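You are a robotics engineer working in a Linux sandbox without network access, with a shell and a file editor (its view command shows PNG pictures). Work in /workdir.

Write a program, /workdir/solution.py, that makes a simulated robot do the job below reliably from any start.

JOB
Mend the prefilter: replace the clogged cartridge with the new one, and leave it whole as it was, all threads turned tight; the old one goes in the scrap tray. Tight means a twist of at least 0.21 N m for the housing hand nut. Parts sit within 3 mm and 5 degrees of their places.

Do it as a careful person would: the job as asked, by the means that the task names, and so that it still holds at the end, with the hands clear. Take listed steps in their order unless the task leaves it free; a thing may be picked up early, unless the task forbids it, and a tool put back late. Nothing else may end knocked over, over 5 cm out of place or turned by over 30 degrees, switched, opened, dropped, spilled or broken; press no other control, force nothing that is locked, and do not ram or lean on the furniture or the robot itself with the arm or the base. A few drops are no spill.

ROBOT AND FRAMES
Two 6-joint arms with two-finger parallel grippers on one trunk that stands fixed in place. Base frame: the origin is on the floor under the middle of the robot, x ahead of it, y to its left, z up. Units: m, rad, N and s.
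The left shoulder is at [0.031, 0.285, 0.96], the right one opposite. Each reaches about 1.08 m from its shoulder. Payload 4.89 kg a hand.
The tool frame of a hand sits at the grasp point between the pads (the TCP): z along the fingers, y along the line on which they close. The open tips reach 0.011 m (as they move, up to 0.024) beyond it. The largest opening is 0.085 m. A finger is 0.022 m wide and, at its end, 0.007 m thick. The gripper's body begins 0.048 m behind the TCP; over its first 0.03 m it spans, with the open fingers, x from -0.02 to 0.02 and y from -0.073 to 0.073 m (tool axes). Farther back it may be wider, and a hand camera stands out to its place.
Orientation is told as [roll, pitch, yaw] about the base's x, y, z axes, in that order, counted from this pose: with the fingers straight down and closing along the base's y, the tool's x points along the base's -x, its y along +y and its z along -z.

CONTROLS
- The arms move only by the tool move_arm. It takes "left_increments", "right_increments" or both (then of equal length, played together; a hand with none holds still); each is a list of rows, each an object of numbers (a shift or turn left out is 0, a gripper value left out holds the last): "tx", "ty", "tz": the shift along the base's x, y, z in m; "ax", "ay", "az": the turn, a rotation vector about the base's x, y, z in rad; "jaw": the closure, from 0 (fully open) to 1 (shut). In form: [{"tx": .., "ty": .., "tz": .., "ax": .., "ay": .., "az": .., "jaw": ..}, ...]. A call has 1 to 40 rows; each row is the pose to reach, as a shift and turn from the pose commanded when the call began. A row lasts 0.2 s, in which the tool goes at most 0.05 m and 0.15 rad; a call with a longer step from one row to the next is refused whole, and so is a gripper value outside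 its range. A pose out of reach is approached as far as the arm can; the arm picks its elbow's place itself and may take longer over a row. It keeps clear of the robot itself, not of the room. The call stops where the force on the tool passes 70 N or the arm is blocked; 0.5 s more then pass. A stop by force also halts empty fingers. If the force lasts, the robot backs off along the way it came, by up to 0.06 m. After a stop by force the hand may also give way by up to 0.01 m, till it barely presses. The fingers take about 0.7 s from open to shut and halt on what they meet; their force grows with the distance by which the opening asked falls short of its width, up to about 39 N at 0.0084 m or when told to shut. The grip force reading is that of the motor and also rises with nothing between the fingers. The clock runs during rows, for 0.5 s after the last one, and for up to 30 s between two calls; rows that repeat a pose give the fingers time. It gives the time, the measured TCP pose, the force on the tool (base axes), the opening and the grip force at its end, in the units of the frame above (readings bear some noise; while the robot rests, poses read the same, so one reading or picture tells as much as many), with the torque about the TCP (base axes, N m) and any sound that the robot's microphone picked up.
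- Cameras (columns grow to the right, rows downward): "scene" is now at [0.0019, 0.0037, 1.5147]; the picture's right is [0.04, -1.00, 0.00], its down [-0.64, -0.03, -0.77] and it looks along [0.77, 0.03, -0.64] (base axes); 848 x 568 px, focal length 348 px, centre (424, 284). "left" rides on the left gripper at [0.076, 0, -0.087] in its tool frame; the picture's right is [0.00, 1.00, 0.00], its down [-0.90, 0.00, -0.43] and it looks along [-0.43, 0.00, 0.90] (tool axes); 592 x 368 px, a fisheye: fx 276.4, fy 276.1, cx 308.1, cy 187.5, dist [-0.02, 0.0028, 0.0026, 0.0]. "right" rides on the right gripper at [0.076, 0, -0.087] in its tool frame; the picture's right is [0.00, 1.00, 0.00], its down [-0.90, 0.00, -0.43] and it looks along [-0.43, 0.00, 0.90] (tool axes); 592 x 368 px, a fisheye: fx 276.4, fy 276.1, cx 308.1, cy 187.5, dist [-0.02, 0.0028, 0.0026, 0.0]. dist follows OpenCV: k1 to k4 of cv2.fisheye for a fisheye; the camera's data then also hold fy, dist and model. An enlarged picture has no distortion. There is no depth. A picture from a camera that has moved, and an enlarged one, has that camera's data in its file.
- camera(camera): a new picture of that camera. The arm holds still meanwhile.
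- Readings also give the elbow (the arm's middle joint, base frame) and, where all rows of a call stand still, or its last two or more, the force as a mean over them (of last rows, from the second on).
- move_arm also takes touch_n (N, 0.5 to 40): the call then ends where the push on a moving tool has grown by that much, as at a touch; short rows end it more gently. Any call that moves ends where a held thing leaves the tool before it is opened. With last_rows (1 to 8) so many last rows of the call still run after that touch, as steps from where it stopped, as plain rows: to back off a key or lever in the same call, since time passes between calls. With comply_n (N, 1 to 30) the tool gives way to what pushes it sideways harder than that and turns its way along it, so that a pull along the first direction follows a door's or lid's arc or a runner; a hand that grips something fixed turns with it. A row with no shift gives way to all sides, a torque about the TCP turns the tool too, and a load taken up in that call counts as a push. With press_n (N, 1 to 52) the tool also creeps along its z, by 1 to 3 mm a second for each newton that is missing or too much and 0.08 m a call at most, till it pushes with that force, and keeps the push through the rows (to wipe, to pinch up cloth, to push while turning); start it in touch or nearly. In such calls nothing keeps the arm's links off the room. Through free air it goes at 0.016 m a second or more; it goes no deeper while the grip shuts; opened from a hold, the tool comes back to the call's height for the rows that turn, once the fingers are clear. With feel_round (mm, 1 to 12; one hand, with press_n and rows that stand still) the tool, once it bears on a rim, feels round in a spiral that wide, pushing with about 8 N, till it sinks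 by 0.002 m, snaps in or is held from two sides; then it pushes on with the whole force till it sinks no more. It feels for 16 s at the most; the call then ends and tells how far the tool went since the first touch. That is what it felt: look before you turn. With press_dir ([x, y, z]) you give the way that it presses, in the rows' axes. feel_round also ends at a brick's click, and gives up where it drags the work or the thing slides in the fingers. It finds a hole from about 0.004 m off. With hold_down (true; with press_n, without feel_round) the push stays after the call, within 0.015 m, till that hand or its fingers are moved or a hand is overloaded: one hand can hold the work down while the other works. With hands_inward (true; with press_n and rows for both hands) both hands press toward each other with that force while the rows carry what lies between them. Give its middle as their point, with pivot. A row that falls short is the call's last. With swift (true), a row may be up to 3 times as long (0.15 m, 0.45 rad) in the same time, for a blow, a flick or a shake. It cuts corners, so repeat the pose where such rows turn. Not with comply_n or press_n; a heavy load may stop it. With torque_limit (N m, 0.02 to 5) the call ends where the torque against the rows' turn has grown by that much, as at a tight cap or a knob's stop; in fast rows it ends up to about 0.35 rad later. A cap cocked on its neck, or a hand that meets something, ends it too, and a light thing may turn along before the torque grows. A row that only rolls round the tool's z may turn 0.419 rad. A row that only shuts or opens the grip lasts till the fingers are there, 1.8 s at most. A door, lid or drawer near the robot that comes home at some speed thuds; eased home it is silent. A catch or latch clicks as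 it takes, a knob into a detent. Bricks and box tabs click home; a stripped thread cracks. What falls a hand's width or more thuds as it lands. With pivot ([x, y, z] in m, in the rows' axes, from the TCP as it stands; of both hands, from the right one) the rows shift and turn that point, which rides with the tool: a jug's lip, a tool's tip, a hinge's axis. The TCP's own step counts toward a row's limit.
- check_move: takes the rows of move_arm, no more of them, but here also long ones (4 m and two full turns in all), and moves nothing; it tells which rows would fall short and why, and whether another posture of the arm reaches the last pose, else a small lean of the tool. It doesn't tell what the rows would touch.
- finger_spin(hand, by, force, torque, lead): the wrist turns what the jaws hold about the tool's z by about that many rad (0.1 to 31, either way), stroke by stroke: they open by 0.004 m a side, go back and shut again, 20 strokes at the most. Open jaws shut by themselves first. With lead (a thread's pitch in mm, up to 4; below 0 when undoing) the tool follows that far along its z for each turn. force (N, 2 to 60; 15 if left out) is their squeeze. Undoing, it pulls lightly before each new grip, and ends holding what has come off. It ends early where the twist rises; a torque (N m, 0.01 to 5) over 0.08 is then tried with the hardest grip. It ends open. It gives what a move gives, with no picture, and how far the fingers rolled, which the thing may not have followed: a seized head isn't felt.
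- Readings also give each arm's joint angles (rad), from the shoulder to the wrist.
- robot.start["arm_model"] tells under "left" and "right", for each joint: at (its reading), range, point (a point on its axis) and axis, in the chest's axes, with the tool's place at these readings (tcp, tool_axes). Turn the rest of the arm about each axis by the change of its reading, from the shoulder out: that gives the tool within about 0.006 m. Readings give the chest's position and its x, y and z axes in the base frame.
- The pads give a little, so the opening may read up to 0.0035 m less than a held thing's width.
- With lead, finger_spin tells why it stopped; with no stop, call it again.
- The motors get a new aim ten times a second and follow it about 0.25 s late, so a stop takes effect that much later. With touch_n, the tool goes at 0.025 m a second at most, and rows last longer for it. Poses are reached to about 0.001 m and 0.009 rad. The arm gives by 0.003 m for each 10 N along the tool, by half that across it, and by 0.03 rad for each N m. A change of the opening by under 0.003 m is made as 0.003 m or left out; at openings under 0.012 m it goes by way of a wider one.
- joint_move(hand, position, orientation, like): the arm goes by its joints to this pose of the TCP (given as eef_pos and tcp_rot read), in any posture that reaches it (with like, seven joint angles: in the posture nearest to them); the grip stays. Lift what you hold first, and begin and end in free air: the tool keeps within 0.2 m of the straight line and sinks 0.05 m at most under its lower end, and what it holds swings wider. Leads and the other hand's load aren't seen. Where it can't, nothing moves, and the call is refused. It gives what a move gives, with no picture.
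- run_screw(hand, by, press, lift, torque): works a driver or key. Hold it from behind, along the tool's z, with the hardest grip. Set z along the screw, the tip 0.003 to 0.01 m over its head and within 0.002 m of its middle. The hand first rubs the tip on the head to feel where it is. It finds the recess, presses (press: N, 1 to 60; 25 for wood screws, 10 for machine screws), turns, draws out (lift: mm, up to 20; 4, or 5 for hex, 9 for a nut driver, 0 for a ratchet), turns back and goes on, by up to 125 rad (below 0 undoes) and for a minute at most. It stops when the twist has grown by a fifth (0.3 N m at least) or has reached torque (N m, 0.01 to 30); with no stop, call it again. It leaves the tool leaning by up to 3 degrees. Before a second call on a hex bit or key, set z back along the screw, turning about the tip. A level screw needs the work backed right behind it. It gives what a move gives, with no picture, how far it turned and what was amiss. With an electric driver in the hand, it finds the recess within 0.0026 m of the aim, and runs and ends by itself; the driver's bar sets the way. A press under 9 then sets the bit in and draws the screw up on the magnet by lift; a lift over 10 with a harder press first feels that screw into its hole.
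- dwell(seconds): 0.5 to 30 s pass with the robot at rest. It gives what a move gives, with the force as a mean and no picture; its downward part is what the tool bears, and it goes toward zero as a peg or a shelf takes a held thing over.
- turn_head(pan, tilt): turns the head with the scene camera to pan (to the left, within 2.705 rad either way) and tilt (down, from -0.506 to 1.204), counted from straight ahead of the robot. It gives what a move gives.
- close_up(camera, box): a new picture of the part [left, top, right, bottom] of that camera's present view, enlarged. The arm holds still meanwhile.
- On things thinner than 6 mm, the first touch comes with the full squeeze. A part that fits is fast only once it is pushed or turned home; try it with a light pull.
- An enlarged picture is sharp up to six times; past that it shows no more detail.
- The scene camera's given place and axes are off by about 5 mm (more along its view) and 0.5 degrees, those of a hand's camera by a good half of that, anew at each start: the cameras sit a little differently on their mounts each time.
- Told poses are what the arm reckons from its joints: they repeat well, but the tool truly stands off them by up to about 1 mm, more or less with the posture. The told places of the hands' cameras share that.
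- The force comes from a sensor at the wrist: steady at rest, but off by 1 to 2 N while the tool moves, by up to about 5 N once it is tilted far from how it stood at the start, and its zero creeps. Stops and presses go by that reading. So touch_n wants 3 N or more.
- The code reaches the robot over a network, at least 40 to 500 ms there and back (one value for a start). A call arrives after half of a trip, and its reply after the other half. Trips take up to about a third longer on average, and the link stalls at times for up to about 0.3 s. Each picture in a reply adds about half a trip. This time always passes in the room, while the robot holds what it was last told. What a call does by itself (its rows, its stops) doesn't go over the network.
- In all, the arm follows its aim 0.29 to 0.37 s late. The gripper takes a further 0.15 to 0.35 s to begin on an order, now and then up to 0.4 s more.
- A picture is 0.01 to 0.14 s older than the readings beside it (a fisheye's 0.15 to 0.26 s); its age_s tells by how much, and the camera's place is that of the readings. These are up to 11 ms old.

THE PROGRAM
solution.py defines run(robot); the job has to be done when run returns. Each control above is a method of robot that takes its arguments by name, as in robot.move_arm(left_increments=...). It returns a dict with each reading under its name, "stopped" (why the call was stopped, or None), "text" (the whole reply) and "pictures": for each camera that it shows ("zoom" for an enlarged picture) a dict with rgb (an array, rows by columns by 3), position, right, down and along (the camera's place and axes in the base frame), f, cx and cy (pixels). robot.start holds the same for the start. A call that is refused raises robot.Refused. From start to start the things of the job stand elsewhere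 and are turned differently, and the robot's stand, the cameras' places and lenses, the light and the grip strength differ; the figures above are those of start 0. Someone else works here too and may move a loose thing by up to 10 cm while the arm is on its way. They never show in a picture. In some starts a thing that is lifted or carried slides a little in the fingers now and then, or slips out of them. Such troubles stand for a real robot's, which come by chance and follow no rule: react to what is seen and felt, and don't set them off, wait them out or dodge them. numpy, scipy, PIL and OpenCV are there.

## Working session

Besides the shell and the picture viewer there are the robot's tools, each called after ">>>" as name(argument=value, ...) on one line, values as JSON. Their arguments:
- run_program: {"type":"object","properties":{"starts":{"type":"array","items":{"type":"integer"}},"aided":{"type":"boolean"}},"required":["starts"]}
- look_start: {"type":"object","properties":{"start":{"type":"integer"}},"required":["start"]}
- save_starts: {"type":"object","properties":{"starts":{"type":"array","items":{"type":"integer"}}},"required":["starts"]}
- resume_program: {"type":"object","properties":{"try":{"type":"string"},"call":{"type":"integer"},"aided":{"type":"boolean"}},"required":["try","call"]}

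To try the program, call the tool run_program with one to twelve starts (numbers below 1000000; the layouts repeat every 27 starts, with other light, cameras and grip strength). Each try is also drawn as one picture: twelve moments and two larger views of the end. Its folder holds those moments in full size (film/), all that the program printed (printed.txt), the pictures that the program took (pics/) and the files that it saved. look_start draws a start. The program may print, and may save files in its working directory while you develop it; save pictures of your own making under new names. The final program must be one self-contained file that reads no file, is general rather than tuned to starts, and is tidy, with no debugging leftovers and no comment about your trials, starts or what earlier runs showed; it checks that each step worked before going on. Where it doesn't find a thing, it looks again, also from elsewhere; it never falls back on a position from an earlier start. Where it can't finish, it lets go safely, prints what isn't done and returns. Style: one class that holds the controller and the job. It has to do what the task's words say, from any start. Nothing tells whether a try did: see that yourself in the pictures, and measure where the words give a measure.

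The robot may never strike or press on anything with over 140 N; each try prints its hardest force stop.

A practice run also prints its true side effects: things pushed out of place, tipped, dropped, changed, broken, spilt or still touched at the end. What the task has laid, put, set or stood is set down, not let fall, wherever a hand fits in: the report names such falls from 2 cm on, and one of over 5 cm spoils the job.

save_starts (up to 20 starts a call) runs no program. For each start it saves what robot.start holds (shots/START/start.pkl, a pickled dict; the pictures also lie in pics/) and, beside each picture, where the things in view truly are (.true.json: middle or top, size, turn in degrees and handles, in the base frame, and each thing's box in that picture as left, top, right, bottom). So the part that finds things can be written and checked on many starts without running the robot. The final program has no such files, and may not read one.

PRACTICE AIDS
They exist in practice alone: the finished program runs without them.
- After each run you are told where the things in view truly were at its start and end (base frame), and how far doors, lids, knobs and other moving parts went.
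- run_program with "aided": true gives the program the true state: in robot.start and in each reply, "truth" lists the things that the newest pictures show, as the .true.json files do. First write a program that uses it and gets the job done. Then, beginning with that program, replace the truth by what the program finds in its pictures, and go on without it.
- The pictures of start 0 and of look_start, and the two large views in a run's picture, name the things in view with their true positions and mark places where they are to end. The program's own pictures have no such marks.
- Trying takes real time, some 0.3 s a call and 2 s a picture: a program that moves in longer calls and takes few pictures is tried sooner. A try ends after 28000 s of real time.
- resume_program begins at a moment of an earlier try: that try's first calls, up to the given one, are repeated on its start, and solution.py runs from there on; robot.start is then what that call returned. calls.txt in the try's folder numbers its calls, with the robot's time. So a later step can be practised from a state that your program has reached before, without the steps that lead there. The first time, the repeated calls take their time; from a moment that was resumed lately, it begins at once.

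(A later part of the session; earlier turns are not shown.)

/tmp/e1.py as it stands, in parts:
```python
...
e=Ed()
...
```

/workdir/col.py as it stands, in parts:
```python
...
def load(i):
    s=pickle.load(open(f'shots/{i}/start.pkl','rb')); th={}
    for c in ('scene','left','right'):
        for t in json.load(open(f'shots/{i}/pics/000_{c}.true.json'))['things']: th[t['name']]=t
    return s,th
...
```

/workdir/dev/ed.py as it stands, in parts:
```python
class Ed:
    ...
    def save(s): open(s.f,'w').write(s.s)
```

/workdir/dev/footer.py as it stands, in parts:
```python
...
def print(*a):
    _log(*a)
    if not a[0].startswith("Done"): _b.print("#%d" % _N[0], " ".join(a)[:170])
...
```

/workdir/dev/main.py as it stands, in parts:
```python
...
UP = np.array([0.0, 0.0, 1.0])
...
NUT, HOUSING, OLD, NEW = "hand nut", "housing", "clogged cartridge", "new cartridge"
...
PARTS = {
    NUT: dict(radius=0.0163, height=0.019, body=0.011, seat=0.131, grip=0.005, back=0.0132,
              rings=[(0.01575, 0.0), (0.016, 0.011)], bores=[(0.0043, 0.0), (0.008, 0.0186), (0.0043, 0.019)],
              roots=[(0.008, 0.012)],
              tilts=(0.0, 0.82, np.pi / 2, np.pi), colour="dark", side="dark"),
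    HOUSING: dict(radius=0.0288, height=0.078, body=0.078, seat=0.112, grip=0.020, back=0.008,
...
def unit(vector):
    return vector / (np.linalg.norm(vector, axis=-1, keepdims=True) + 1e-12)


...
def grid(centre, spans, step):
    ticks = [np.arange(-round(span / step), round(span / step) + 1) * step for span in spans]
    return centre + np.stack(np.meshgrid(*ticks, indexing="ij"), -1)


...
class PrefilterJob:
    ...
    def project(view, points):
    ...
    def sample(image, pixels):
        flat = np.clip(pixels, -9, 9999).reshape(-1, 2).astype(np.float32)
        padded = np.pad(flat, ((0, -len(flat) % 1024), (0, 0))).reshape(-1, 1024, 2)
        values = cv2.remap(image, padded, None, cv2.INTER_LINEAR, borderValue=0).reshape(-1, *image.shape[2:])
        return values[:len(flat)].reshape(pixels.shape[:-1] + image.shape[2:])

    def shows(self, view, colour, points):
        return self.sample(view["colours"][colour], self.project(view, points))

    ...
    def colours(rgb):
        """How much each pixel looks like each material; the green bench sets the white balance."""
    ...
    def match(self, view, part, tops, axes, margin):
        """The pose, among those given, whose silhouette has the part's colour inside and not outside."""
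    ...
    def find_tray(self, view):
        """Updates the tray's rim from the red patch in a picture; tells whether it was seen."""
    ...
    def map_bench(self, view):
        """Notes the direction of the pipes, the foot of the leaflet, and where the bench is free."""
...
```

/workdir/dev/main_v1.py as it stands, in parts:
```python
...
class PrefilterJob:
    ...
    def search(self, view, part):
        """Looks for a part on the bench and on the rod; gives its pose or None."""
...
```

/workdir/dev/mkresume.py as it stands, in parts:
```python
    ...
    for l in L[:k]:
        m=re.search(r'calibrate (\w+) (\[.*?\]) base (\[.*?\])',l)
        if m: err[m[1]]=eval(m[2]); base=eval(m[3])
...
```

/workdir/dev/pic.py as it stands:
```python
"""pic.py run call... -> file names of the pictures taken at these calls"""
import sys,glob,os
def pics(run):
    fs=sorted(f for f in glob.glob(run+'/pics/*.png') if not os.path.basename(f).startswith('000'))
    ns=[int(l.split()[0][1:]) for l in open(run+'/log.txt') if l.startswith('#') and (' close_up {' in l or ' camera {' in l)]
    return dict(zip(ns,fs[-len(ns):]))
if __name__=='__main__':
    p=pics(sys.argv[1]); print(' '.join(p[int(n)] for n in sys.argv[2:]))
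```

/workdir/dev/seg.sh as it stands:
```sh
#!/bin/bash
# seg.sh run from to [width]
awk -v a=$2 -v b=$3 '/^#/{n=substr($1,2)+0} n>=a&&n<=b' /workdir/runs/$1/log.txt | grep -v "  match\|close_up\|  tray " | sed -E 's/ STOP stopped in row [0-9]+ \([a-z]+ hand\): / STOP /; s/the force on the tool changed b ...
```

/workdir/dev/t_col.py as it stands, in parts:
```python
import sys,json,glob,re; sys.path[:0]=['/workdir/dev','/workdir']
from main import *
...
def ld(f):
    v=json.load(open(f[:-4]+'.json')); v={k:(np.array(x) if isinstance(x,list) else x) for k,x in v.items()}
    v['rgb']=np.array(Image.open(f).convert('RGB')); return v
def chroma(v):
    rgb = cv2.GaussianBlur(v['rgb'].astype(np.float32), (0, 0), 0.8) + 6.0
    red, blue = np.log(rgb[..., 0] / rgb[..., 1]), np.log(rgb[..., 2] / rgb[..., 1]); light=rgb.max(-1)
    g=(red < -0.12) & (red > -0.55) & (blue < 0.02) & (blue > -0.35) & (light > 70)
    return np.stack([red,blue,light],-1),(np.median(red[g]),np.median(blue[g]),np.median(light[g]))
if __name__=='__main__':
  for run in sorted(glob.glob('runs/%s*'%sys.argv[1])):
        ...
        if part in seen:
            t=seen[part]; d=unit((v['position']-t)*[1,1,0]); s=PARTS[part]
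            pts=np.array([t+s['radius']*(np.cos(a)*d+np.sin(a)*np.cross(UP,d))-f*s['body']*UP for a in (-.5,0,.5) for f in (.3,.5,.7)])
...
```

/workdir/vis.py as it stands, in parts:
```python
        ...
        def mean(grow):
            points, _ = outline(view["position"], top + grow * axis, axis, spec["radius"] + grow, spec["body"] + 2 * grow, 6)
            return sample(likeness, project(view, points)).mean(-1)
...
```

```bash
cd /workdir && grep "leant" runs/031_start124/log.txt runs/017_start39/log.txt | cut -c1-330; python3 - <<'E'
import sys; sys.path[:0]=['/workdir/dev']
from t_col import *
p=pics('runs/031_start134')
ims=[]
for n in (133,139):
    v=ld(p[n]); c=PrefilterJob.colours(v['rgb']); px=PrefilterJob.project(v,np.array([0.8,0.178,0.776])).astype(int)
    h=70 if n==133 else 60
    sl=(slice(max(px[1]-h,0),px[1]+h),slice(max(px[0]-h,0),px[0]+h))
    row=[v['rgb'][sl]]+[np.repeat((c[k][sl]*255).astype(np.uint8)[...,None],3,2) for k in ('brown','white','red','bench')]
    ims.append(np.hstack([cv2.resize(r,(280,280),interpolation=cv2.INTER_NEAREST) for r in row]))
    C,b=chroma(v); print(np.round(b,2))
    t=np.array([0.8,0.178,0.808]); d=unit((v['position']-t)*[1,1,0]); s=PARTS[OLD]
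    pts=np.array([t+s['radius']*(np.cos(a)*d+np.sin(a)*np.cross(UP,d))-f*s['body']*UP for a in (-.5,0,.5) for f in (.25,.5,.75)])
    print(np.round(PrefilterJob.sample(C,PrefilterJob.project(v,pts)),2).tolist())
Image.fromarray(np.vstack(ims)).save('v/a.png')
E
```

```text
runs/031_start124/log.txt:#400 783.5 approach>descend>feel_to L p[0.8794,-0.1481,0.7657] r[0.004,-0.808,0.208] F[0.6,0.6,0.5] Tz-0.05 w0.0508 ['the left forearm leant on something,up to 14 N']
runs/031_start124/log.txt:#402 785.4 stand_up>approach>go L p[0.8783,-0.1482,0.7631] r[0.005,-0.801,0.204] F[0.4,0.2,0.4] Tz0.0 w0.0508 ['the left forearm leant on something,up to 11 N']
runs/031_start124/log.txt:#403 786.8 stand_up>approach>go L p[0.8789,-0.1475,0.7627] r[-0.003,-0.791,0.21] F[-0.3,-0.1,1.5] Tz-0.02 w0.0508 ['the left forearm leant on something,up to 15 N']
runs/031_start124/log.txt:#404 788.2 stand_up>approach>go L p[0.8797,-0.1471,0.7646] r[-0.009,-0.799,0.213] F[-0.1,0.6,-0.3] Tz-0.06 w0.0508 ['the left forearm leant on something,up to 16 N']
runs/031_start124/log.txt:#405 790.4 stand_up>lift>set_jaws L p[0.8798,-0.147,0.7649] r[-0.007,-0.803,0.218] F[-0.9,0.7,4.5] Tz-0.05 w0.0299 ['the left forearm leant on something,up to 14 N']
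runs/031_start124/log.txt:#406 792.0 stand_up>lift>feel_to L p[0.8798,-0.1463,0.7777] r[-0.005,-0.801,0.218] F[0.3,0.4,-0.7] Tz-0.04 w0.0299 ['the left forearm leant on something,up to 11 N']
runs/017_start39/log.txt:#367 983.9 approach>travel>go R p[0.7751,-0.5599,1.0005] r[0.024,0.555,-2.084] F[-1.9,1.4,2.0] Tz-0.16 w0.0504 STOP stopped in row 12 (right hand): the arm was blocked; the commanded pose is now the measure ['the right wrist leant on something,up to 79 N']
runs/017_start39/log.txt:#368 985.5 rest>travel>go R p[0.7746,-0.5613,0.9992] r[0.014,0.412,-2.092] F[-0.7,1.3,1.3] Tz-0.06 w0.0504 STOP stopped in row 4 (right hand): the arm was blocked (forearm on something outside); the com ['the right forearm leant on something,up to 21 N']
runs/017_start39/log.txt:#369 987.7 rest>travel>go R p[0.7598,-0.5632,0.9948] r[0.003,0.386,-2.101] F[-0.8,1.0,1.3] Tz-0.08 w0.0504 STOP stopped in row 3 (right hand): the arm was blocked (forearm on something outside); the com ['the right forearm leant on something,up to 60 N','hardest press of base,trunk or arm so far: 59 N']
[-2.6000e-01 -1.7000e-01  2.4319e+02]
[[0.550000011920929, -0.46000000834465027, 166.22999572753906], [0.6000000238418579, -0.5, 150.67999267578125], [0.5899999737739563, -0.4699999988079071, 135.91000366210938], [0.550000011920929, -0.5, 198.55999755859375], [0.5899999737739563, -0.49000000953674316, 179.4199981689453], [0.27000001072883606, -0.10999999940395355, 176.35000610351562], [0.550000011920929, -0.14000000059604645, 254.14999389648438], [0.6800000071525574, -0.11999999731779099, 253.1999969482422], [0.8199999928474426, -0.09000000357627869, 252.25999450683594]]
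[-3.0000e-01 -1.3000e-01  2.0576e+02]
[[0.3499999940395355, -0.23000000417232513, 130.3000030517578], [0.5400000214576721, -0.4300000071525574, 101.13999938964844], [0.6000000238418579, -0.4000000059604645, 92.4800033569336], [0.36000001430511475, -0.25999999046325684, 113.3499984741211], [0.550000011920929, -0.46000000834465027, 98.83999633789062], [0.6399999856948853, -0.4699999988079071, 95.77999877929688], [0.36000001430511475, -0.23999999463558197, 120.95999908447266], [0.6000000238418579, -0.44999998807907104, 89.48999786376953], [0.6800000071525574, -0.4099999964237213, 81.44999694824219]]
```

View /workdir/v/a.png

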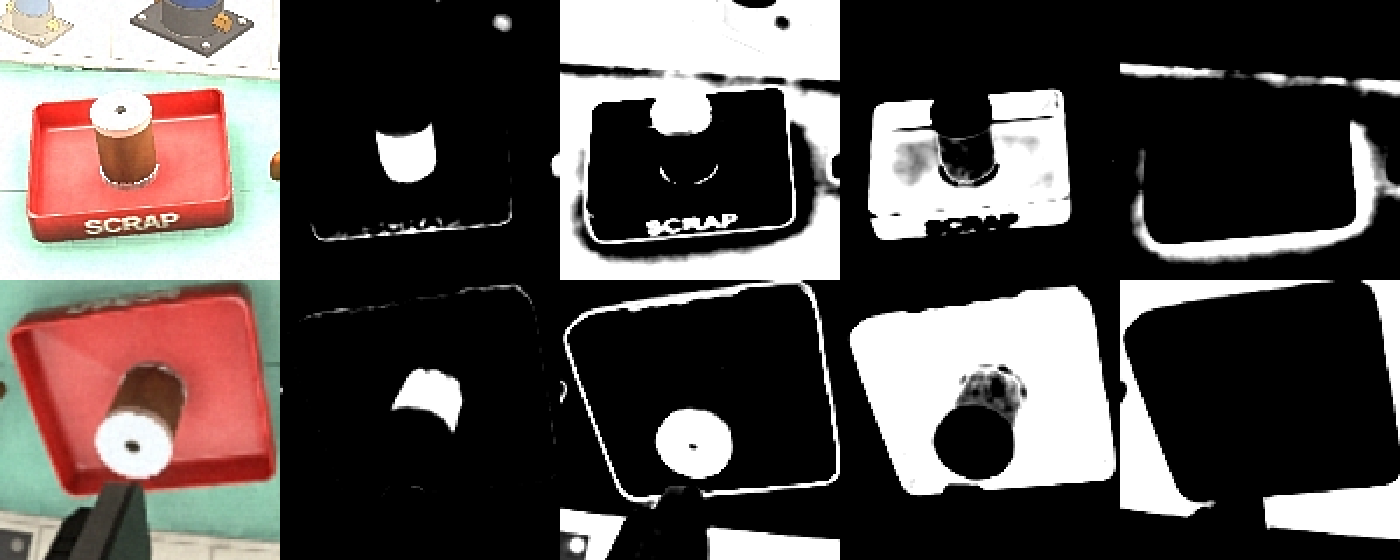

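```bash
cd /workdir && cat > dev/t_map.py <<'E'
"""t_map.py run:call ... -> picture of the bench map"""
import sys; sys.path[:0]=['/workdir/dev']
from t_col import *
def job_of(run):
    L=open(run+'/log.txt').read(); j=PrefilterJob.__new__(PrefilterJob)
    ms=re.findall(r'calibrate (\w+) (\[.*?\]) base (\[.*?\])',L); j.base=np.array(eval(ms[-1][2]))
    j.camera_errors={m[0]:np.array(eval(m[1]))*1e-3 for m in ms}; j.places={}; j.tray=None; j.upset=set(); j.leaflet=[]; j.held=None
    return j
def view_of(j,f):
    v=ld(f); return dict(v,position=v['position']-j.camera_errors['scene'],colours=j.colours(v['rgb']))
def overviews(run):
    return [int(l.split()[0][1:]) for l in open(run+'/log.txt') if 'overview>look' in l]
def draw(run,n=None):
    j=job_of(run); v=view_of(j,pics(run)[n or overviews(run)[0]]); j.map_bench(v); j.find_tray(v)
    a=v['rgb'].copy(); pts,room,inl=j.bench
    b=np.repeat((v['colours']['bench']*255).astype(np.uint8)[...,None],3,2)
    for q in j.project(v,pts[(inl>0)&(inl<0.004)]).astype(int): cv2.circle(b,tuple(map(int,q)),1,(255,0,0),-1)
    for p in j.leaflet: 
        for im in (a,b): cv2.circle(im,tuple(map(int,j.project(v,p))),3,(255,0,255),-1)
    return j,v,np.hstack([a,b])
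if __name__=='__main__':
    ims=[]
    for arg in sys.argv[1:]:
        run,*n=arg.split(':'); im=draw('runs/'+run,int(n[0]) if n else None)[2]
        ims.append(cv2.resize(im,(1500,int(1500*im.shape[0]/im.shape[1])),interpolation=cv2.INTER_AREA))
    Image.fromarray(np.vstack(ims)).save('v/a.png')
E
python3 dev/t_map.py 031_start134:133 031_start127:154 031_start124
```

```text
(no output)
```

View /workdir/v/a.png

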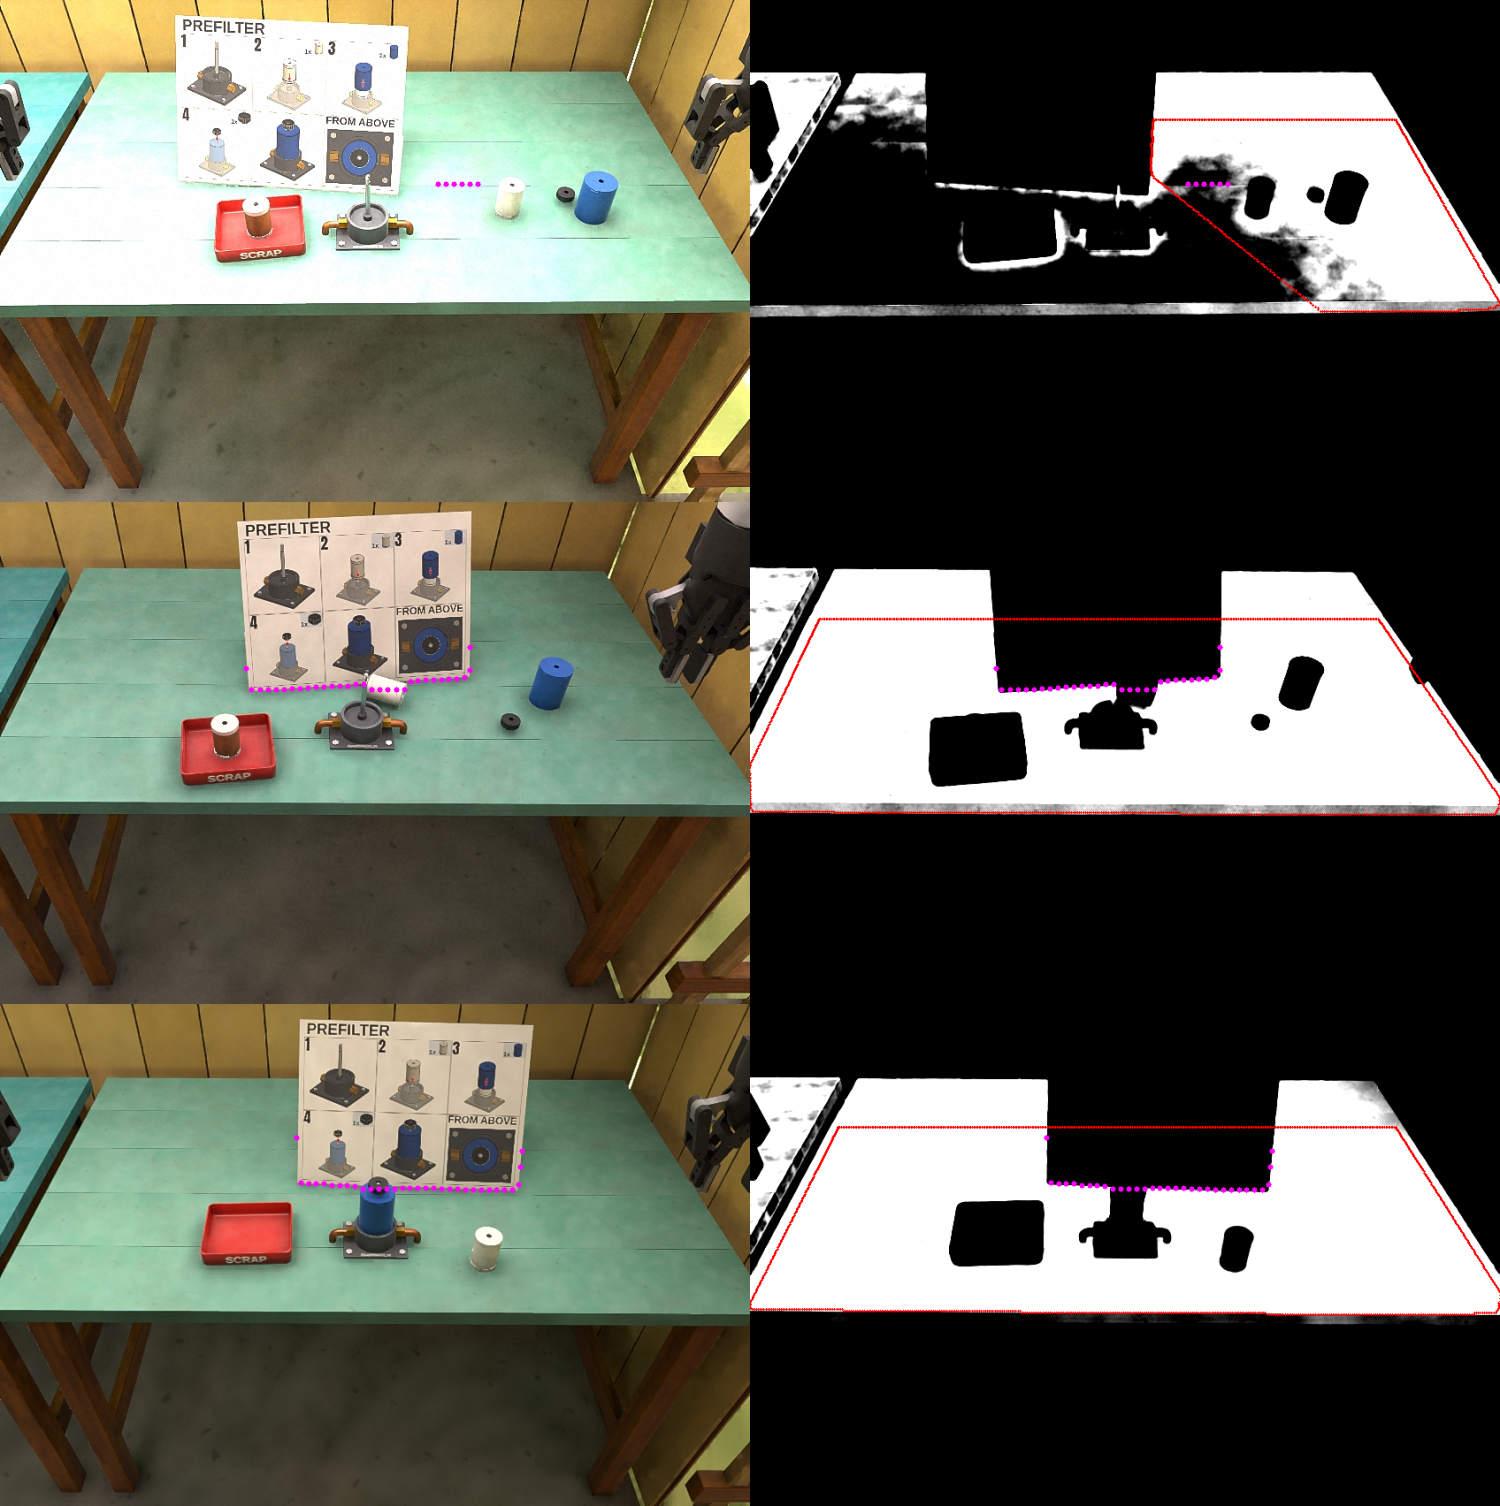

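```bash
cd /workdir && python3 - <<'E'
import sys; sys.path[:0]=['/workdir/dev']
from t_map import *
run='runs/031_start134'; p=pics(run)
fs=[run+'/pics/000_scene.png']+[p[n] for n in sorted(p)[:2]]+[p[n] for n in (133,134,137)]
print(fs)
ims=[cv2.resize(np.array(Image.open(f).convert('RGB')),(500,335)) for f in fs]
Image.fromarray(np.vstack([np.hstack(ims[:3]),np.hstack(ims[3:])])).save('v/a.png')
print([Image.open(f).size for f in fs])
out=[]
for run in sorted(glob.glob('runs/018*')+glob.glob('runs/03[01]*')+glob.glob('runs/01[67]*')):
    try:
        j=job_of(run); v=view_of(j,pics(run)[overviews(run)[0]])
    except Exception as e: continue
    pts=grid(j.base+[-0.1,0,0],(0.06,0.4,0),0.01).reshape(-1,3)
    c=j.sample(v['rgb'].astype(np.float32),j.project(v,pts))
    out.append((round(float(np.median(c[:,1]))),round(float((c[:,1]>250).mean()),2),round(float(j.shows(v,'bench',pts).mean()),2),run[-3:],round(float(v['rgb'].mean()))))
print(sorted(out))
E
```

```text
['runs/031_start134/pics/000_scene.png', 'runs/031_start134/pics/005_scene.png', 'runs/031_start134/pics/006_zoom.png', 'runs/031_start134/pics/165_zoom.png', 'runs/031_start134/pics/166_zoom.png', 'runs/031_start134/pics/169_zoom.png']
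[(848, 568), (848, 568), (848, 568), (848, 568), (848, 568), (848, 568)]
[(134, 0.0, 0.93, '120', 68), (137, 0.0, 0.84, '100', 68), (144, 0.0, 0.92, '122', 82), (147, 0.0, 0.86, '104', 83), (148, 0.0, 0.92, '112', 80), (149, 0.0, 0.87, '118', 77), (150, 0.0, 0.87, '117', 79), (150, 0.0, 0.91, '126', 75), (153, 0.0, 0.91, '121', 85), (159, 0.0, 0.91, '108', 86), (160, 0.0, 0.85, '133', 84), (162, 0.0, 0.84, '131', 86), (162, 0.0, 0.94, '101', 92), (167, 0.0, 0.98, '123', 93), (172, 0.0, 0.95, '130', 92), (174, 0.0, 0.86, '113', 101), (174, 0.0, 0.94, '107', 88), (175, 0.0, 0.86, '127', 101), (176, 0.0, 0.91, '132', 100), (177, 0.0, 0.92, '124', 94), (178, 0.02, 0.91, '114', 100), (179, 0.0, 0.93, '115', 88), (181, 0.0, 0.85, '140', 96), (181, 0.0, 0.95, '116', 89), (184, 0.0, 0.87, '129', 100), (185, 0.0, 0.86, '119', 108), (185, 0.01, 0.92, '111', 106), (189, 0.0, 0.98, '110', 101), (190, 0.0, 0.93, '128', 101), (191, 0.0, 0.91, '105', 109), (196, 0.0, 0.96, '125', 105), (203, 0.0, 0.85, '102', 114), (207, 0.0, 0.97, '103', 112), (214, 0.0, 0.92, '109', 114), (220, 0.01, 0.87, '106', 122), (254, 0.87, 0.17, '134', 153)]
```

View /workdir/v/a.png

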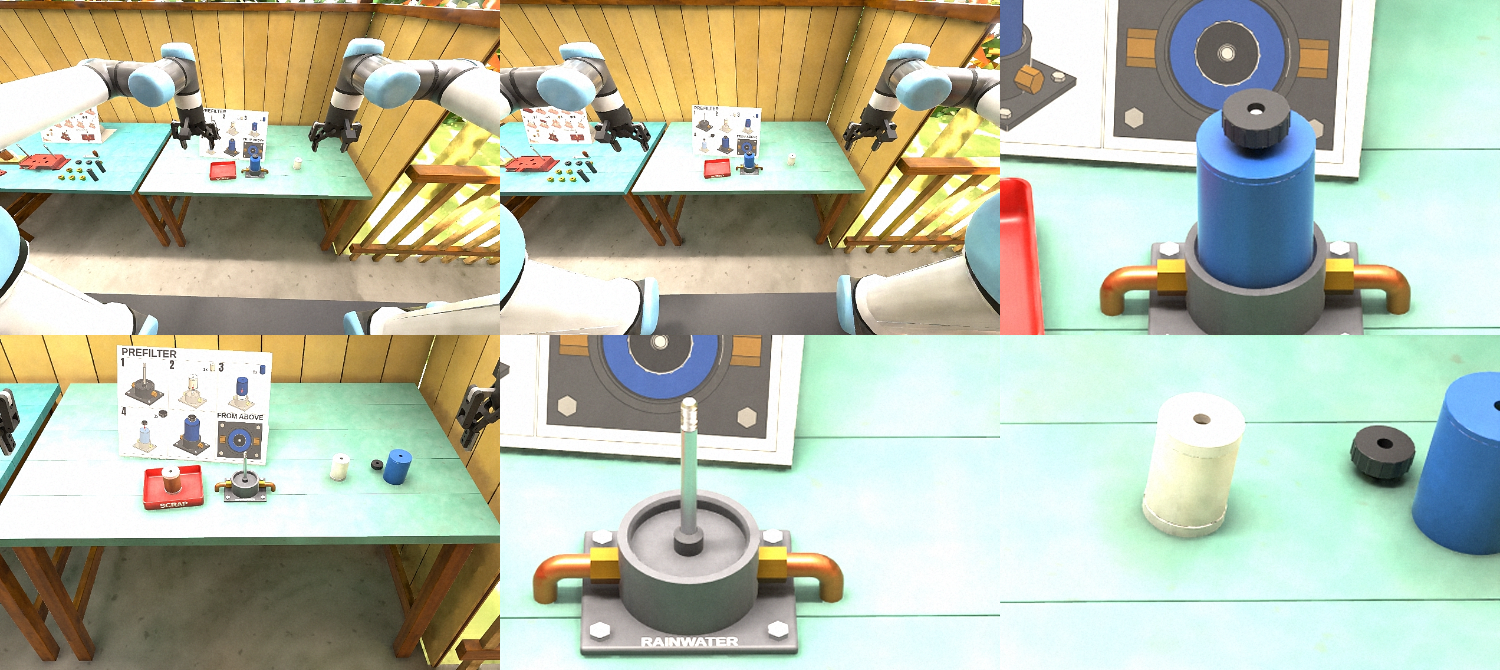

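```bash
cd /workdir && dev/seg.sh 031_start124 484 553 190 | grep -v "match\|close_up" | grep -v "fit hand nut.*q 0.[0-5]" | tail -62
```

```text
#494 1009.0 approach>descend>feel_to L p[0.8385,0.3119,0.7646] r[0.0,0.0,0.0] F[0.0,-0.7,0.3] Tz0.02 w0.0504
     fit hand nut [0.8385, 0.3115, 0.7562] axis [0.0, 0.0] q 0.85 moved [-0.0, 0.0, -0.3] 
#496 1010.9 put_on>approach>go L p[0.8384,0.3118,0.7646] r[0.0,0.0,0.0] F[0.1,-0.5,0.1] Tz0.03 w0.0504
#497 1012.5 put_on>lift>set_jaws L p[0.8384,0.3114,0.7645] r[0.0,0.0,0.0] F[0.0,-0.4,0.2] Tz0.02 w0.0292
#498 1014.1 put_on>lift>feel_to L p[0.838,0.3114,0.7791] r[0.0,0.0,0.0] F[0.2,-0.2,-0.6] Tz0.0 w0.0292
#499 1017.7 lift>rise>go L p[0.8384,0.3116,0.9214] r[0.0,0.0,0.0] F[-0.1,0.1,-0.5] Tz-0.01 w0.0292
#500 1025.3 carry>travel>go L p[0.7997,-0.0601,0.9219] r[0.0,0.0,-0.414] F[-0.2,0.1,0.0] Tz0.01 w0.0292
     fit hand nut [0.8005, -0.0598, 0.9136] axis [0.002, -0.001] q 0.77 moved [0.7, 0.4, 4.5] 
#502 1028.0 slide_on>line_up>go L p[0.8,-0.0602,0.9077] r[0.0,0.0,-0.416] F[0.1,0.0,0.5] Tz0.02 w0.0292
#503 1030.1 put_on>slide_on>feel_to L p[0.8002,-0.0603,0.8842] r[0.002,-0.004,-0.413] F[0.8,-0.8,0.5] Tz0.01 w0.0292 STOP touch
#504 1031.7 slide_on>release>set_jaws L p[0.8002,-0.0603,0.8842] r[0.002,-0.004,-0.413] F[0.0,-0.2,0.3] Tz0.0 w0.0504
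#505 1034.7 regrip>roll_to>sweep L p[0.7998,-0.0604,0.8844] r[0.002,-0.003,2.277] F[-0.1,-0.2,0.1] Tz0.01 w0.0443
#506 1036.1 screw_down>regrip>go L p[0.8009,-0.0605,0.8874] r[0.002,-0.003,2.276] F[-0.1,-0.4,-0.6] Tz-0.01 w0.0443
#507 1037.7 screw_down>regrip>set_jaws L p[0.8004,-0.0608,0.8876] r[0.0,0.004,2.274] F[-0.1,-3.2,-0.3] Tz-0.02 w0.032
#508 1042.3 put_on>screw_down>sweep L p[0.8007,-0.0604,0.8863] r[0.0,0.0,-3.129] F[0.3,-0.9,2.5] Tz0.03 w0.0317
#509 1046.7 regrip>roll_to>sweep L p[0.8007,-0.0601,0.8859] r[0.004,-0.002,2.283] F[-0.3,-0.2,-0.3] Tz0.0 w0.0443
#510 1048.1 screw_down>regrip>go L p[0.7999,-0.0603,0.8864] r[-0.003,0.004,2.272] F[-0.3,-0.1,0.2] Tz0.01 w0.0443
#511 1050.1 screw_down>regrip>set_jaws L p[0.7998,-0.0605,0.8866] r[-0.003,0.004,2.272] F[-1.0,-1.0,0.3] Tz-0.01 w0.0317
#512 1054.7 put_on>screw_down>sweep L p[0.8003,-0.0604,0.8855] r[-0.004,0.004,-3.128] F[0.4,-1.2,3.9] Tz0.03 w0.0317
#513 1059.1 regrip>roll_to>sweep L p[0.8004,-0.0604,0.8841] r[-0.002,0.002,2.281] F[-0.5,-0.1,-0.2] Tz0.0 w0.0439
#514 1060.5 screw_down>regrip>go L p[0.8003,-0.0601,0.8864] r[-0.002,0.002,2.279] F[0.0,-0.1,-0.1] Tz0.0 w0.0439
#515 1061.9 screw_down>regrip>set_jaws L p[0.8001,-0.0603,0.8864] r[-0.002,0.002,2.272] F[-1.2,-1.4,-0.2] Tz0.0 w0.031
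#516 1066.5 put_on>screw_down>sweep L p[0.8002,-0.0605,0.885] r[-0.004,0.002,-3.131] F[1.0,-0.6,2.7] Tz0.04 w0.0295
#517 1070.9 regrip>roll_to>sweep L p[0.7999,-0.0604,0.8837] r[0.002,0.0,2.283] F[-0.1,-0.1,0.1] Tz0.0 w0.0443
#518 1072.3 screw_down>regrip>go L p[0.8001,-0.0597,0.8842] r[-0.003,-0.004,2.274] F[0.2,-0.3,0.0] Tz0.0 w0.0443
#519 1074.3 screw_down>regrip>set_jaws L p[0.7997,-0.0601,0.8844] r[-0.002,-0.005,2.272] F[-3.6,0.2,-0.1] Tz0.0 w0.0295
#520 1079.3 put_on>screw_down>sweep L p[0.7995,-0.0604,0.8837] r[-0.002,-0.005,-3.128] F[-4.2,-1.4,-0.4] Tz0.04 w0.0295
#521 1084.2 regrip>roll_to>sweep L p[0.8004,-0.0598,0.884] r[-0.003,-0.002,2.285] F[-0.1,-0.3,0.3] Tz0.01 w0.0443
#522 1086.2 screw_down>regrip>set_jaws L p[0.7999,-0.0603,0.884] r[-0.002,-0.002,2.283] F[-2.1,-1.8,0.2] Tz0.03 w0.0295
#523 1090.0 put_on>screw_down>sweep L p[0.7999,-0.0603,0.8827] r[0.0,-0.003,-3.127] F[-4.9,0.5,0.1] Tz0.03 w0.0295
#524 1094.8 regrip>roll_to>sweep L p[0.8001,-0.0601,0.8828] r[-0.003,0.0,2.286] F[-0.1,-0.3,-0.1] Tz-0.01 w0.0443
#525 1096.4 screw_down>regrip>set_jaws L p[0.7999,-0.0602,0.8828] r[-0.002,-0.002,2.284] F[-4.4,0.4,0.1] Tz0.01 w0.0295
#526 1100.2 put_on>screw_down>sweep L p[0.7999,-0.0603,0.8818] r[-0.002,-0.002,-3.12] F[-4.6,1.2,-0.2] Tz0.05 w0.0295
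#527 1104.4 regrip>roll_to>sweep L p[0.8002,-0.06,0.8816] r[-0.002,0.002,1.079] F[0.3,-0.2,0.2] Tz0.0 w0.0443
#528 1105.8 screw_down>regrip>set_jaws L p[0.8001,-0.0599,0.8817] r[-0.002,0.002,1.077] F[0.5,0.2,0.1] Tz0.01 w0.0317
#529 1134.9 put_on>screw_down>tighten L p[0.8003,-0.0605,0.8797] r[-0.002,-0.01,-0.644] F[0.4,-0.7,0.3] Tz0.01 w0.0472 STOP the twist at the wrist rose to the torque asked for ['fingers roll
#530 1147.8 put_on>screw_down>tighten L p[0.8003,-0.0606,0.8798] r[0.0,-0.012,-0.681] F[0.5,-0.4,0.7] Tz0.01 w0.0443 STOP the twist at the wrist rose to the torque asked for ['fingers rolled
#531 1149.4 stands_at>rise>go L p[0.8007,-0.0608,0.9114] r[0.0,-0.012,-0.681] F[-0.1,-0.6,0.1] Tz0.0 w0.0443
     fit hand nut [0.801, -0.0602, 0.8685] axis [0.0, 0.0] q 0.82 moved [0.7, -0.1, -2.6] 
Could not yet screw the hand nut tight: the check afterwards failed
#533 1151.6 travel>rise>go L p[0.8007,-0.061,0.923] r[0.0,-0.012,-0.681] F[0.2,0.0,0.0] Tz0.01 w0.0443
#534 1156.2 rest>travel>go L p[0.5094,0.3901,1.1196] r[0.003,-0.002,-0.004] F[0.0,-0.8,-0.1] Tz0.01 w0.0443
     fit hand nut [0.8006, -0.0602, 0.8709] axis [-0.003, 0.004] q 0.86 moved [0.3, -0.1, -20.1] 
     fit clogged cartridge [0.8084, 0.161, 0.8081] axis [0.0, 0.0] q 0.78 moved [-6.9, -0.9, 0.0] 
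#538 1160.0 put_on>approach>set_jaws R p[0.5103,-0.3898,1.1201] r[0.004,0.0,-0.003] F[0.7,-0.2,-0.4] Tz0.0 w0.0504
#539 1164.0 approach>travel>go R p[0.8001,-0.0599,0.9232] r[0.003,0.002,0.311] F[0.4,-0.6,-0.6] Tz0.0 w0.0504
#540 1165.5 approach>descend>feel_to R p[0.8014,-0.0601,0.9108] r[0.003,0.002,0.309] F[0.4,-0.2,-0.4] Tz0.02 w0.0504
     fit hand nut [0.8, -0.0603, 0.8717] axis [0.004, -0.0] q 0.83 moved [-0.6, -0.1, 0.8] 
#542 1171.5 put_on>approach>go R p[0.8,-0.0603,0.9114] r[-0.009,-0.005,0.319] F[0.5,-0.5,-0.6] Tz0.0 w0.0504
#543 1173.8 approach>descend>feel_to R p[0.7998,-0.0607,0.8795] r[-0.009,-0.005,0.318] F[0.6,-0.5,-0.5] Tz0.01 w0.0504
     fit hand nut [0.8, -0.06, 0.8719] axis [0.005, 0.001] q 0.85 moved [-0.0, 0.3, 0.3] 
#545 1176.2 put_on>approach>go R p[0.8001,-0.0602,0.8803] r[0.004,0.002,0.318] F[0.5,-0.5,-0.7] Tz0.0 w0.0504
#546 1178.6 regrip>roll_to>sweep R p[0.8001,-0.0602,0.8804] r[0.005,0.0,1.787] F[0.5,-0.8,-1.2] Tz-0.01 w0.0443
#547 1180.6 screw_down>regrip>set_jaws R p[0.7998,-0.0603,0.8805] r[0.005,0.0,1.782] F[-0.8,-0.9,0.1] Tz-0.17 w0.031
#548 1193.4 put_on>screw_down>tighten R p[0.7998,-0.0601,0.8799] r[0.005,0.002,1.629] F[0.1,-0.4,-0.6] Tz0.0 w0.0457 STOP the twist at the wrist rose to the torque asked for ['fingers rolled
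#549 1206.6 put_on>screw_down>tighten R p[0.7999,-0.0599,0.8798] r[0.002,0.002,1.566] F[0.3,-0.6,-0.8] Tz-0.01 w0.0443 STOP the twist at the wrist rose to the torque asked for ['fingers roll
#550 1208.2 stands_at>rise>go R p[0.7997,-0.06,0.9109] r[0.002,0.002,1.566] F[0.1,-0.7,-1.0] Tz-0.01 w0.0443
     fit hand nut [0.8004, -0.0602, 0.8713] axis [0.0, 0.0] q 0.83 moved [0.1, -0.0, 0.2] 
Done: screw the hand nut tight
#552 1210.4 travel>rise>go R p[0.7997,-0.0597,0.9232] r[0.002,0.002,1.566] F[0.4,-0.6,-0.6] Tz-0.01 w0.0443
#553 1214.6 rest>travel>go R p[0.51,-0.3899,1.1201] r[-0.004,-0.003,0.006] F[0.7,-0.3,-0.7] Tz-0.01 w0.0443
Done: take the hands clear
```

>>> save_starts(starts=[5000,5001,5002,5003,5004,5005,5006,5007,5008,5009,5010,5011,5012,5013,5014,5015,5016,5017,5018,5019])

```text
shots/5000: start.pkl, pics/000_scene.true.json, pics/000_right.true.json, pics/000_left.true.json
shots/5001: start.pkl, pics/000_scene.true.json, pics/000_right.true.json, pics/000_left.true.json
shots/5002: start.pkl, pics/000_scene.true.json, pics/000_right.true.json, pics/000_left.true.json
shots/5003: start.pkl, pics/000_scene.true.json, pics/000_right.true.json, pics/000_left.true.json
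shots/5004: start.pkl, pics/000_scene.true.json, pics/000_right.true.json, pics/000_left.true.json
shots/5005: start.pkl, pics/000_scene.true.json, pics/000_right.true.json, pics/000_left.true.json
shots/5006: start.pkl, pics/000_scene.true.json, pics/000_right.true.json, pics/000_left.true.json
shots/5007: start.pkl, pics/000_scene.true.json, pics/000_right.true.json, pics/000_left.true.json
shots/5008: start.pkl, pics/000_scene.true.json, pics/000_right.true.json, pics/000_left.true.json
shots/5009: start.pkl, pics/000_scene.true.json, pics/000_right.true.json, pics/000_left.true.json
shots/5010: start.pkl, pics/000_scene.true.json, pics/000_right.true.json, pics/000_left.true.json
shots/5011: start.pkl, pics/000_scene.true.json, pics/000_right.true.json, pics/000_left.true.json
shots/5012: start.pkl, pics/000_scene.true.json, pics/000_right.true.json, pics/000_left.true.json
shots/5013: start.pkl, pics/000_scene.true.json, pics/000_right.true.json, pics/000_left.true.json
shots/5014: start.pkl, pics/000_scene.true.json, pics/000_right.true.json, pics/000_left.true.json
shots/5015: start.pkl, pics/000_scene.true.json, pics/000_right.true.json, pics/000_left.true.json
shots/5016: start.pkl, pics/000_scene.true.json, pics/000_right.true.json, pics/000_left.true.json
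shots/5017: start.pkl, pics/000_scene.true.json, pics/000_right.true.json, pics/000_left.true.json
shots/5018: start.pkl, pics/000_scene.true.json, pics/000_right.true.json, pics/000_left.true.json
shots/5019: start.pkl, pics/000_scene.true.json, pics/000_right.true.json, pics/000_left.true.json
```

```bash
cd /workdir && sed -n '/Done: find the filter/,/Done: check/p' runs/031_start124/log.txt | grep -v match | cut -c1-170 | tail -5; python3 - <<'E'
import glob,re,numpy as np,collections
S=collections.defaultdict(list)
for f in sorted(glob.glob('/workdir/runs/018*/log.txt')+glob.glob('/workdir/runs/03[01]*/log.txt')):
    L=open(f).read().split('\n'); ms=re.findall(r'calibrate (\w+) (\[.*?\]) base (\[.*?\])','\n'.join(L)); first=ms[0][0]; base=eval(ms[-1][2])
    cam=None; z=collections.defaultdict(list)
    for i,l in enumerate(L):
        m=re.search(r"'camera': '(\w+)'",l)
        if m: cam=m[1]
        m=re.match(r'\s+fit (.*?) (\[.*?\]) axis \[0.0, 0.0\] q ([\d.]+)',l)
        if m and cam!='scene' and float(m[3])>.6 and 'stands_at' in L[i-2]:
            t=eval(m[2]); part=m[1]; on=np.hypot(t[0]-base[0],t[1]-base[1])<0.01
            exp={'hand nut':(0.131,0.019),'housing':(0.112,0.078),'new cartridge':(0.098,0.064)}[part][0 if on else 1]
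            S[cam==first,part,on].append((round((t[2]-base[2]-exp)*1e3,1),f[-11:-8]))
for k in sorted(S):
    a=np.array([x[0] for x in S[k]]); print(k,len(a),'mean %.1f sd %.1f'%(a.mean(),a.std()),min(S[k]),max(S[k]))
E
```

```text
#24 44.4 calibrate_other_hand>travel>go L p[0.7998,-0.0597,0.9229] r[0.002,-0.079,-0.419] F[0.1,0.2,0.0] Tz0.02 w0.0853
#25  inspect>close_look>look close_up {'camera': 'left','box': [240,88,379,235]}
     fit housing [0.8035, -0.0586, 0.8552] axis [0.0, 0.0] q 0.61 moved [3.2, 1.6, 3.1] 
     calibrate left [-2.54, 2.78, -2.86] base [0.8003, -0.0602, 0.7401]
Done: check the second hand's camera
(False, 'hand nut', np.False_) 3 mean -1.2 sd 0.0 (-1.2, '105') (-1.2, '134')
(False, 'hand nut', np.True_) 3 mean -1.6 sd 0.7 (-2.6, '124') (-1.0, '105')
(False, 'housing', np.False_) 2 mean -0.4 sd 0.2 (-0.6, '103') (-0.2, '134')
(False, 'housing', np.True_) 2 mean -0.4 sd 0.2 (-0.6, '134') (-0.2, '103')
(False, 'new cartridge', np.True_) 6 mean -0.3 sd 0.2 (-0.6, '129') (-0.1, '102')
(True, 'hand nut', np.False_) 32 mean -0.1 sd 0.3 (-0.6, '117') (0.4, '123')
(True, 'hand nut', np.True_) 32 mean -0.0 sd 0.3 (-0.7, '110') (0.5, '125')
(True, 'housing', np.False_) 33 mean 0.4 sd 0.3 (-0.4, '107') (1.0, '116')
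(True, 'housing', np.True_) 33 mean 0.7 sd 0.4 (-0.5, '131') (1.4, '102')
(True, 'new cartridge', np.True_) 29 mean 0.8 sd 0.4 (-0.1, '107') (1.4, '119')
```

```bash
cd /workdir && python3 - <<'E'
import sys; sys.path[:0]=['/workdir/dev']
from t_col import *
out=[]
for d in sorted(glob.glob('shots/*')):
    try: v=ld(d+'/pics/000_scene.png'); T=json.load(open(d+'/pics/000_scene.true.json'))
    except Exception as e: continue
    T=T if isinstance(T,list) else T.get('things',T)
    h=[t for t in T if 'filter housing' in t['name']]
    if not h: continue
    c=np.array(h[0]['centre']); pts=grid(np.array([c[0]-0.1,c[1],0.74]),(0.06,0.3,0),0.01).reshape(-1,3)
    s=PrefilterJob.sample(v['rgb'].astype(np.float32),PrefilterJob.project(v,pts))
    out.append((round(float(np.median(s[:,1]))),d[6:]))
print(sorted(out)); print(len(out))
print(set(t['name'] for t in T))
E
```

```text
[(118, '6'), (130, '24'), (141, '18'), (141, '5016'), (144, '1'), (146, '11'), (150, '0'), (150, '17'), (150, '5003'), (150, '5007'), (151, '5005'), (152, '26'), (152, '5011'), (155, '25'), (155, '5013'), (156, '13'), (156, '20'), (156, '5012'), (156, '7'), (157, '5004'), (159, '5017'), (162, '14'), (167, '5001'), (168, '5'), (169, '21'), (169, '5010'), (170, '8'), (171, '5002'), (171, '5008'), (171, '5019'), (172, '5014'), (173, '12'), (173, '23'), (173, '5018'), (174, '16'), (175, '4'), (176, '5015'), (178, '5000'), (180, '9'), (183, '19'), (185, '5006'), (188, '15'), (190, '10'), (192, '3'), (192, '5009'), (198, '2'), (213, '22')]
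47
{'housing hand nut', 'scrap tray', 'scrap tray inside', 'new cartridge', 'filter housing'}
```

```bash
cd /workdir && python3 - <<'E'
import sys; sys.path[:0]=['/workdir/dev']
from t_map import *
run='runs/031_start134'; j=job_of(run); v=view_of(j,pics(run)[133])
rgb=cv2.GaussianBlur(v['rgb'].astype(np.float32),(0,0),1.5)
for name,(u,w) in dict(b1=(100,300),b2=(200,320),b3=(420,310),b4=(150,200),b5=(520,230),b6=(600,290),b7=(700,150),leaf=(250,205),leaf2=(215,140),leaf3=(380,40),new=(577,230),newtop=(570,207)).items():
    print(name,np.round(rgb[w,u]))
d=rgb[...,1]-rgb[...,0]; e=rgb[...,2]-rgb[...,0]
im=np.vstack([np.clip(128+d[:380]*12,0,255),np.clip(128+e[:380]*12,0,255)]).astype(np.uint8)
Image.fromarray(im).save('v/a.png')
E
```

```text
b1 [253. 253. 254.]
b2 [254. 254. 254.]
b3 [245. 254. 254.]
b4 [254. 254. 255.]
b5 [231. 253. 254.]
b6 [230. 254. 254.]
b7 [144. 190. 155.]
leaf [249. 250. 245.]
leaf2 [254. 254. 254.]
leaf3 [254. 255. 254.]
new [245. 247. 204.]
newtop [254. 253. 254.]
```

View /workdir/v/a.png

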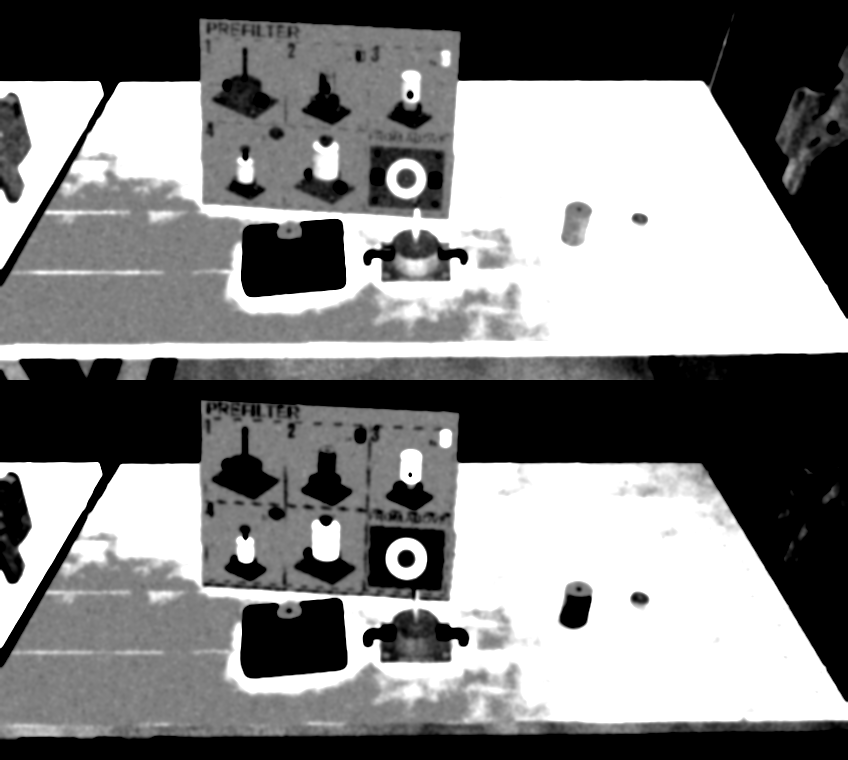

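```bash
cd /workdir && python3 - <<'E'
import sys; sys.path[:0]=['/workdir/dev']
from t_map import *
def ray(v,u,w): return unit((u-v['cx'])*v['right']+(w-v['cy'])*v['down']+v['f']*v['along'])
def onz(v,u,w,z):
    r=ray(v,u,w); return v['position']+r*(z-v['position'][2])/r[2]
k=848/750
for run,n,y0,c in (('031_start124',None,1004,[(298,1182),(518,1190),(300,1020),(533,1025)]),('031_start127',154,502,[(249,690),(471,677),(238,521),(471,512)]),('031_start134',133,0,[(178,181),(400,194),(175,15),(408,26)])):
    run='runs/'+run; j=job_of(run); v=view_of(j,pics(run)[n or overviews(run)[0]])
    c=[(u*k,(w-y0)*k) for u,w in c]
    a,b=onz(v,*c[0],j.base[2]),onz(v,*c[1],j.base[2]); W=np.linalg.norm(a-b)
    zs=np.arange(0.85,1.1,0.001); z=zs[np.argmin([abs(np.linalg.norm(onz(v,*c[2],z)-onz(v,*c[3],z))-W) for z in zs])]
    ta,tb=onz(v,*c[2],z),onz(v,*c[3],z)
    print(run,np.round(a-j.base,3),np.round(b-j.base,3),round(W,3),np.round((ta+tb-a-b)/2,3))
    # bench corners (right front / right back)
    for u,w in ((749,305),(622,73)): print('  ',np.round(onz(v,u*k,w*k,j.base[2])-j.base,3))
E
python3 - <<'E'
import sys; sys.path[:0]=['/workdir/dev']
from t_map import *
run='runs/031_start124'; j=job_of(run); v=ld(pics(run)[sorted(pics(run))[0]])
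im=cv2.resize(v['rgb'],None,fx=2,fy=2,interpolation=cv2.INTER_CUBIC)
for dy,col in ((-0.62,(255,0,0)),(-0.70,(0,0,255))):
    for dx in (-0.3,-0.2,0,0.2,0.4):
        P=np.array([[j.base[0]+dx,j.base[1]+dy,z] for z in (0,0.74,1.2)]); q=(2*j.project(v,P)).astype(int)
        cv2.polylines(im,[q],False,col,1); [cv2.circle(im,tuple(map(int,x)),3,col,-1) for x in q]
Image.fromarray(im[:900,700:]).save('v/a.png')
E
```

```text
runs/031_start124 [0.164 0.142 0.   ] [ 0.14 -0.28  0.  ] 0.422 [ 0.151 -0.008  0.26 ]
   [-0.153 -0.582  0.   ]
   [ 0.566 -0.619  0.   ]
runs/031_start127 [0.116 0.202 0.   ] [ 0.154 -0.222  0.   ] 0.426 [0.164 0.015 0.256]
   [-0.168 -0.589  0.   ]
   [ 0.54  -0.655  0.   ]
runs/031_start134 [0.145 0.365 0.   ] [ 0.106 -0.06   0.   ] 0.427 [ 0.16  -0.012  0.258]
   [-0.163 -0.597  0.   ]
   [ 0.552 -0.606  0.   ]
```

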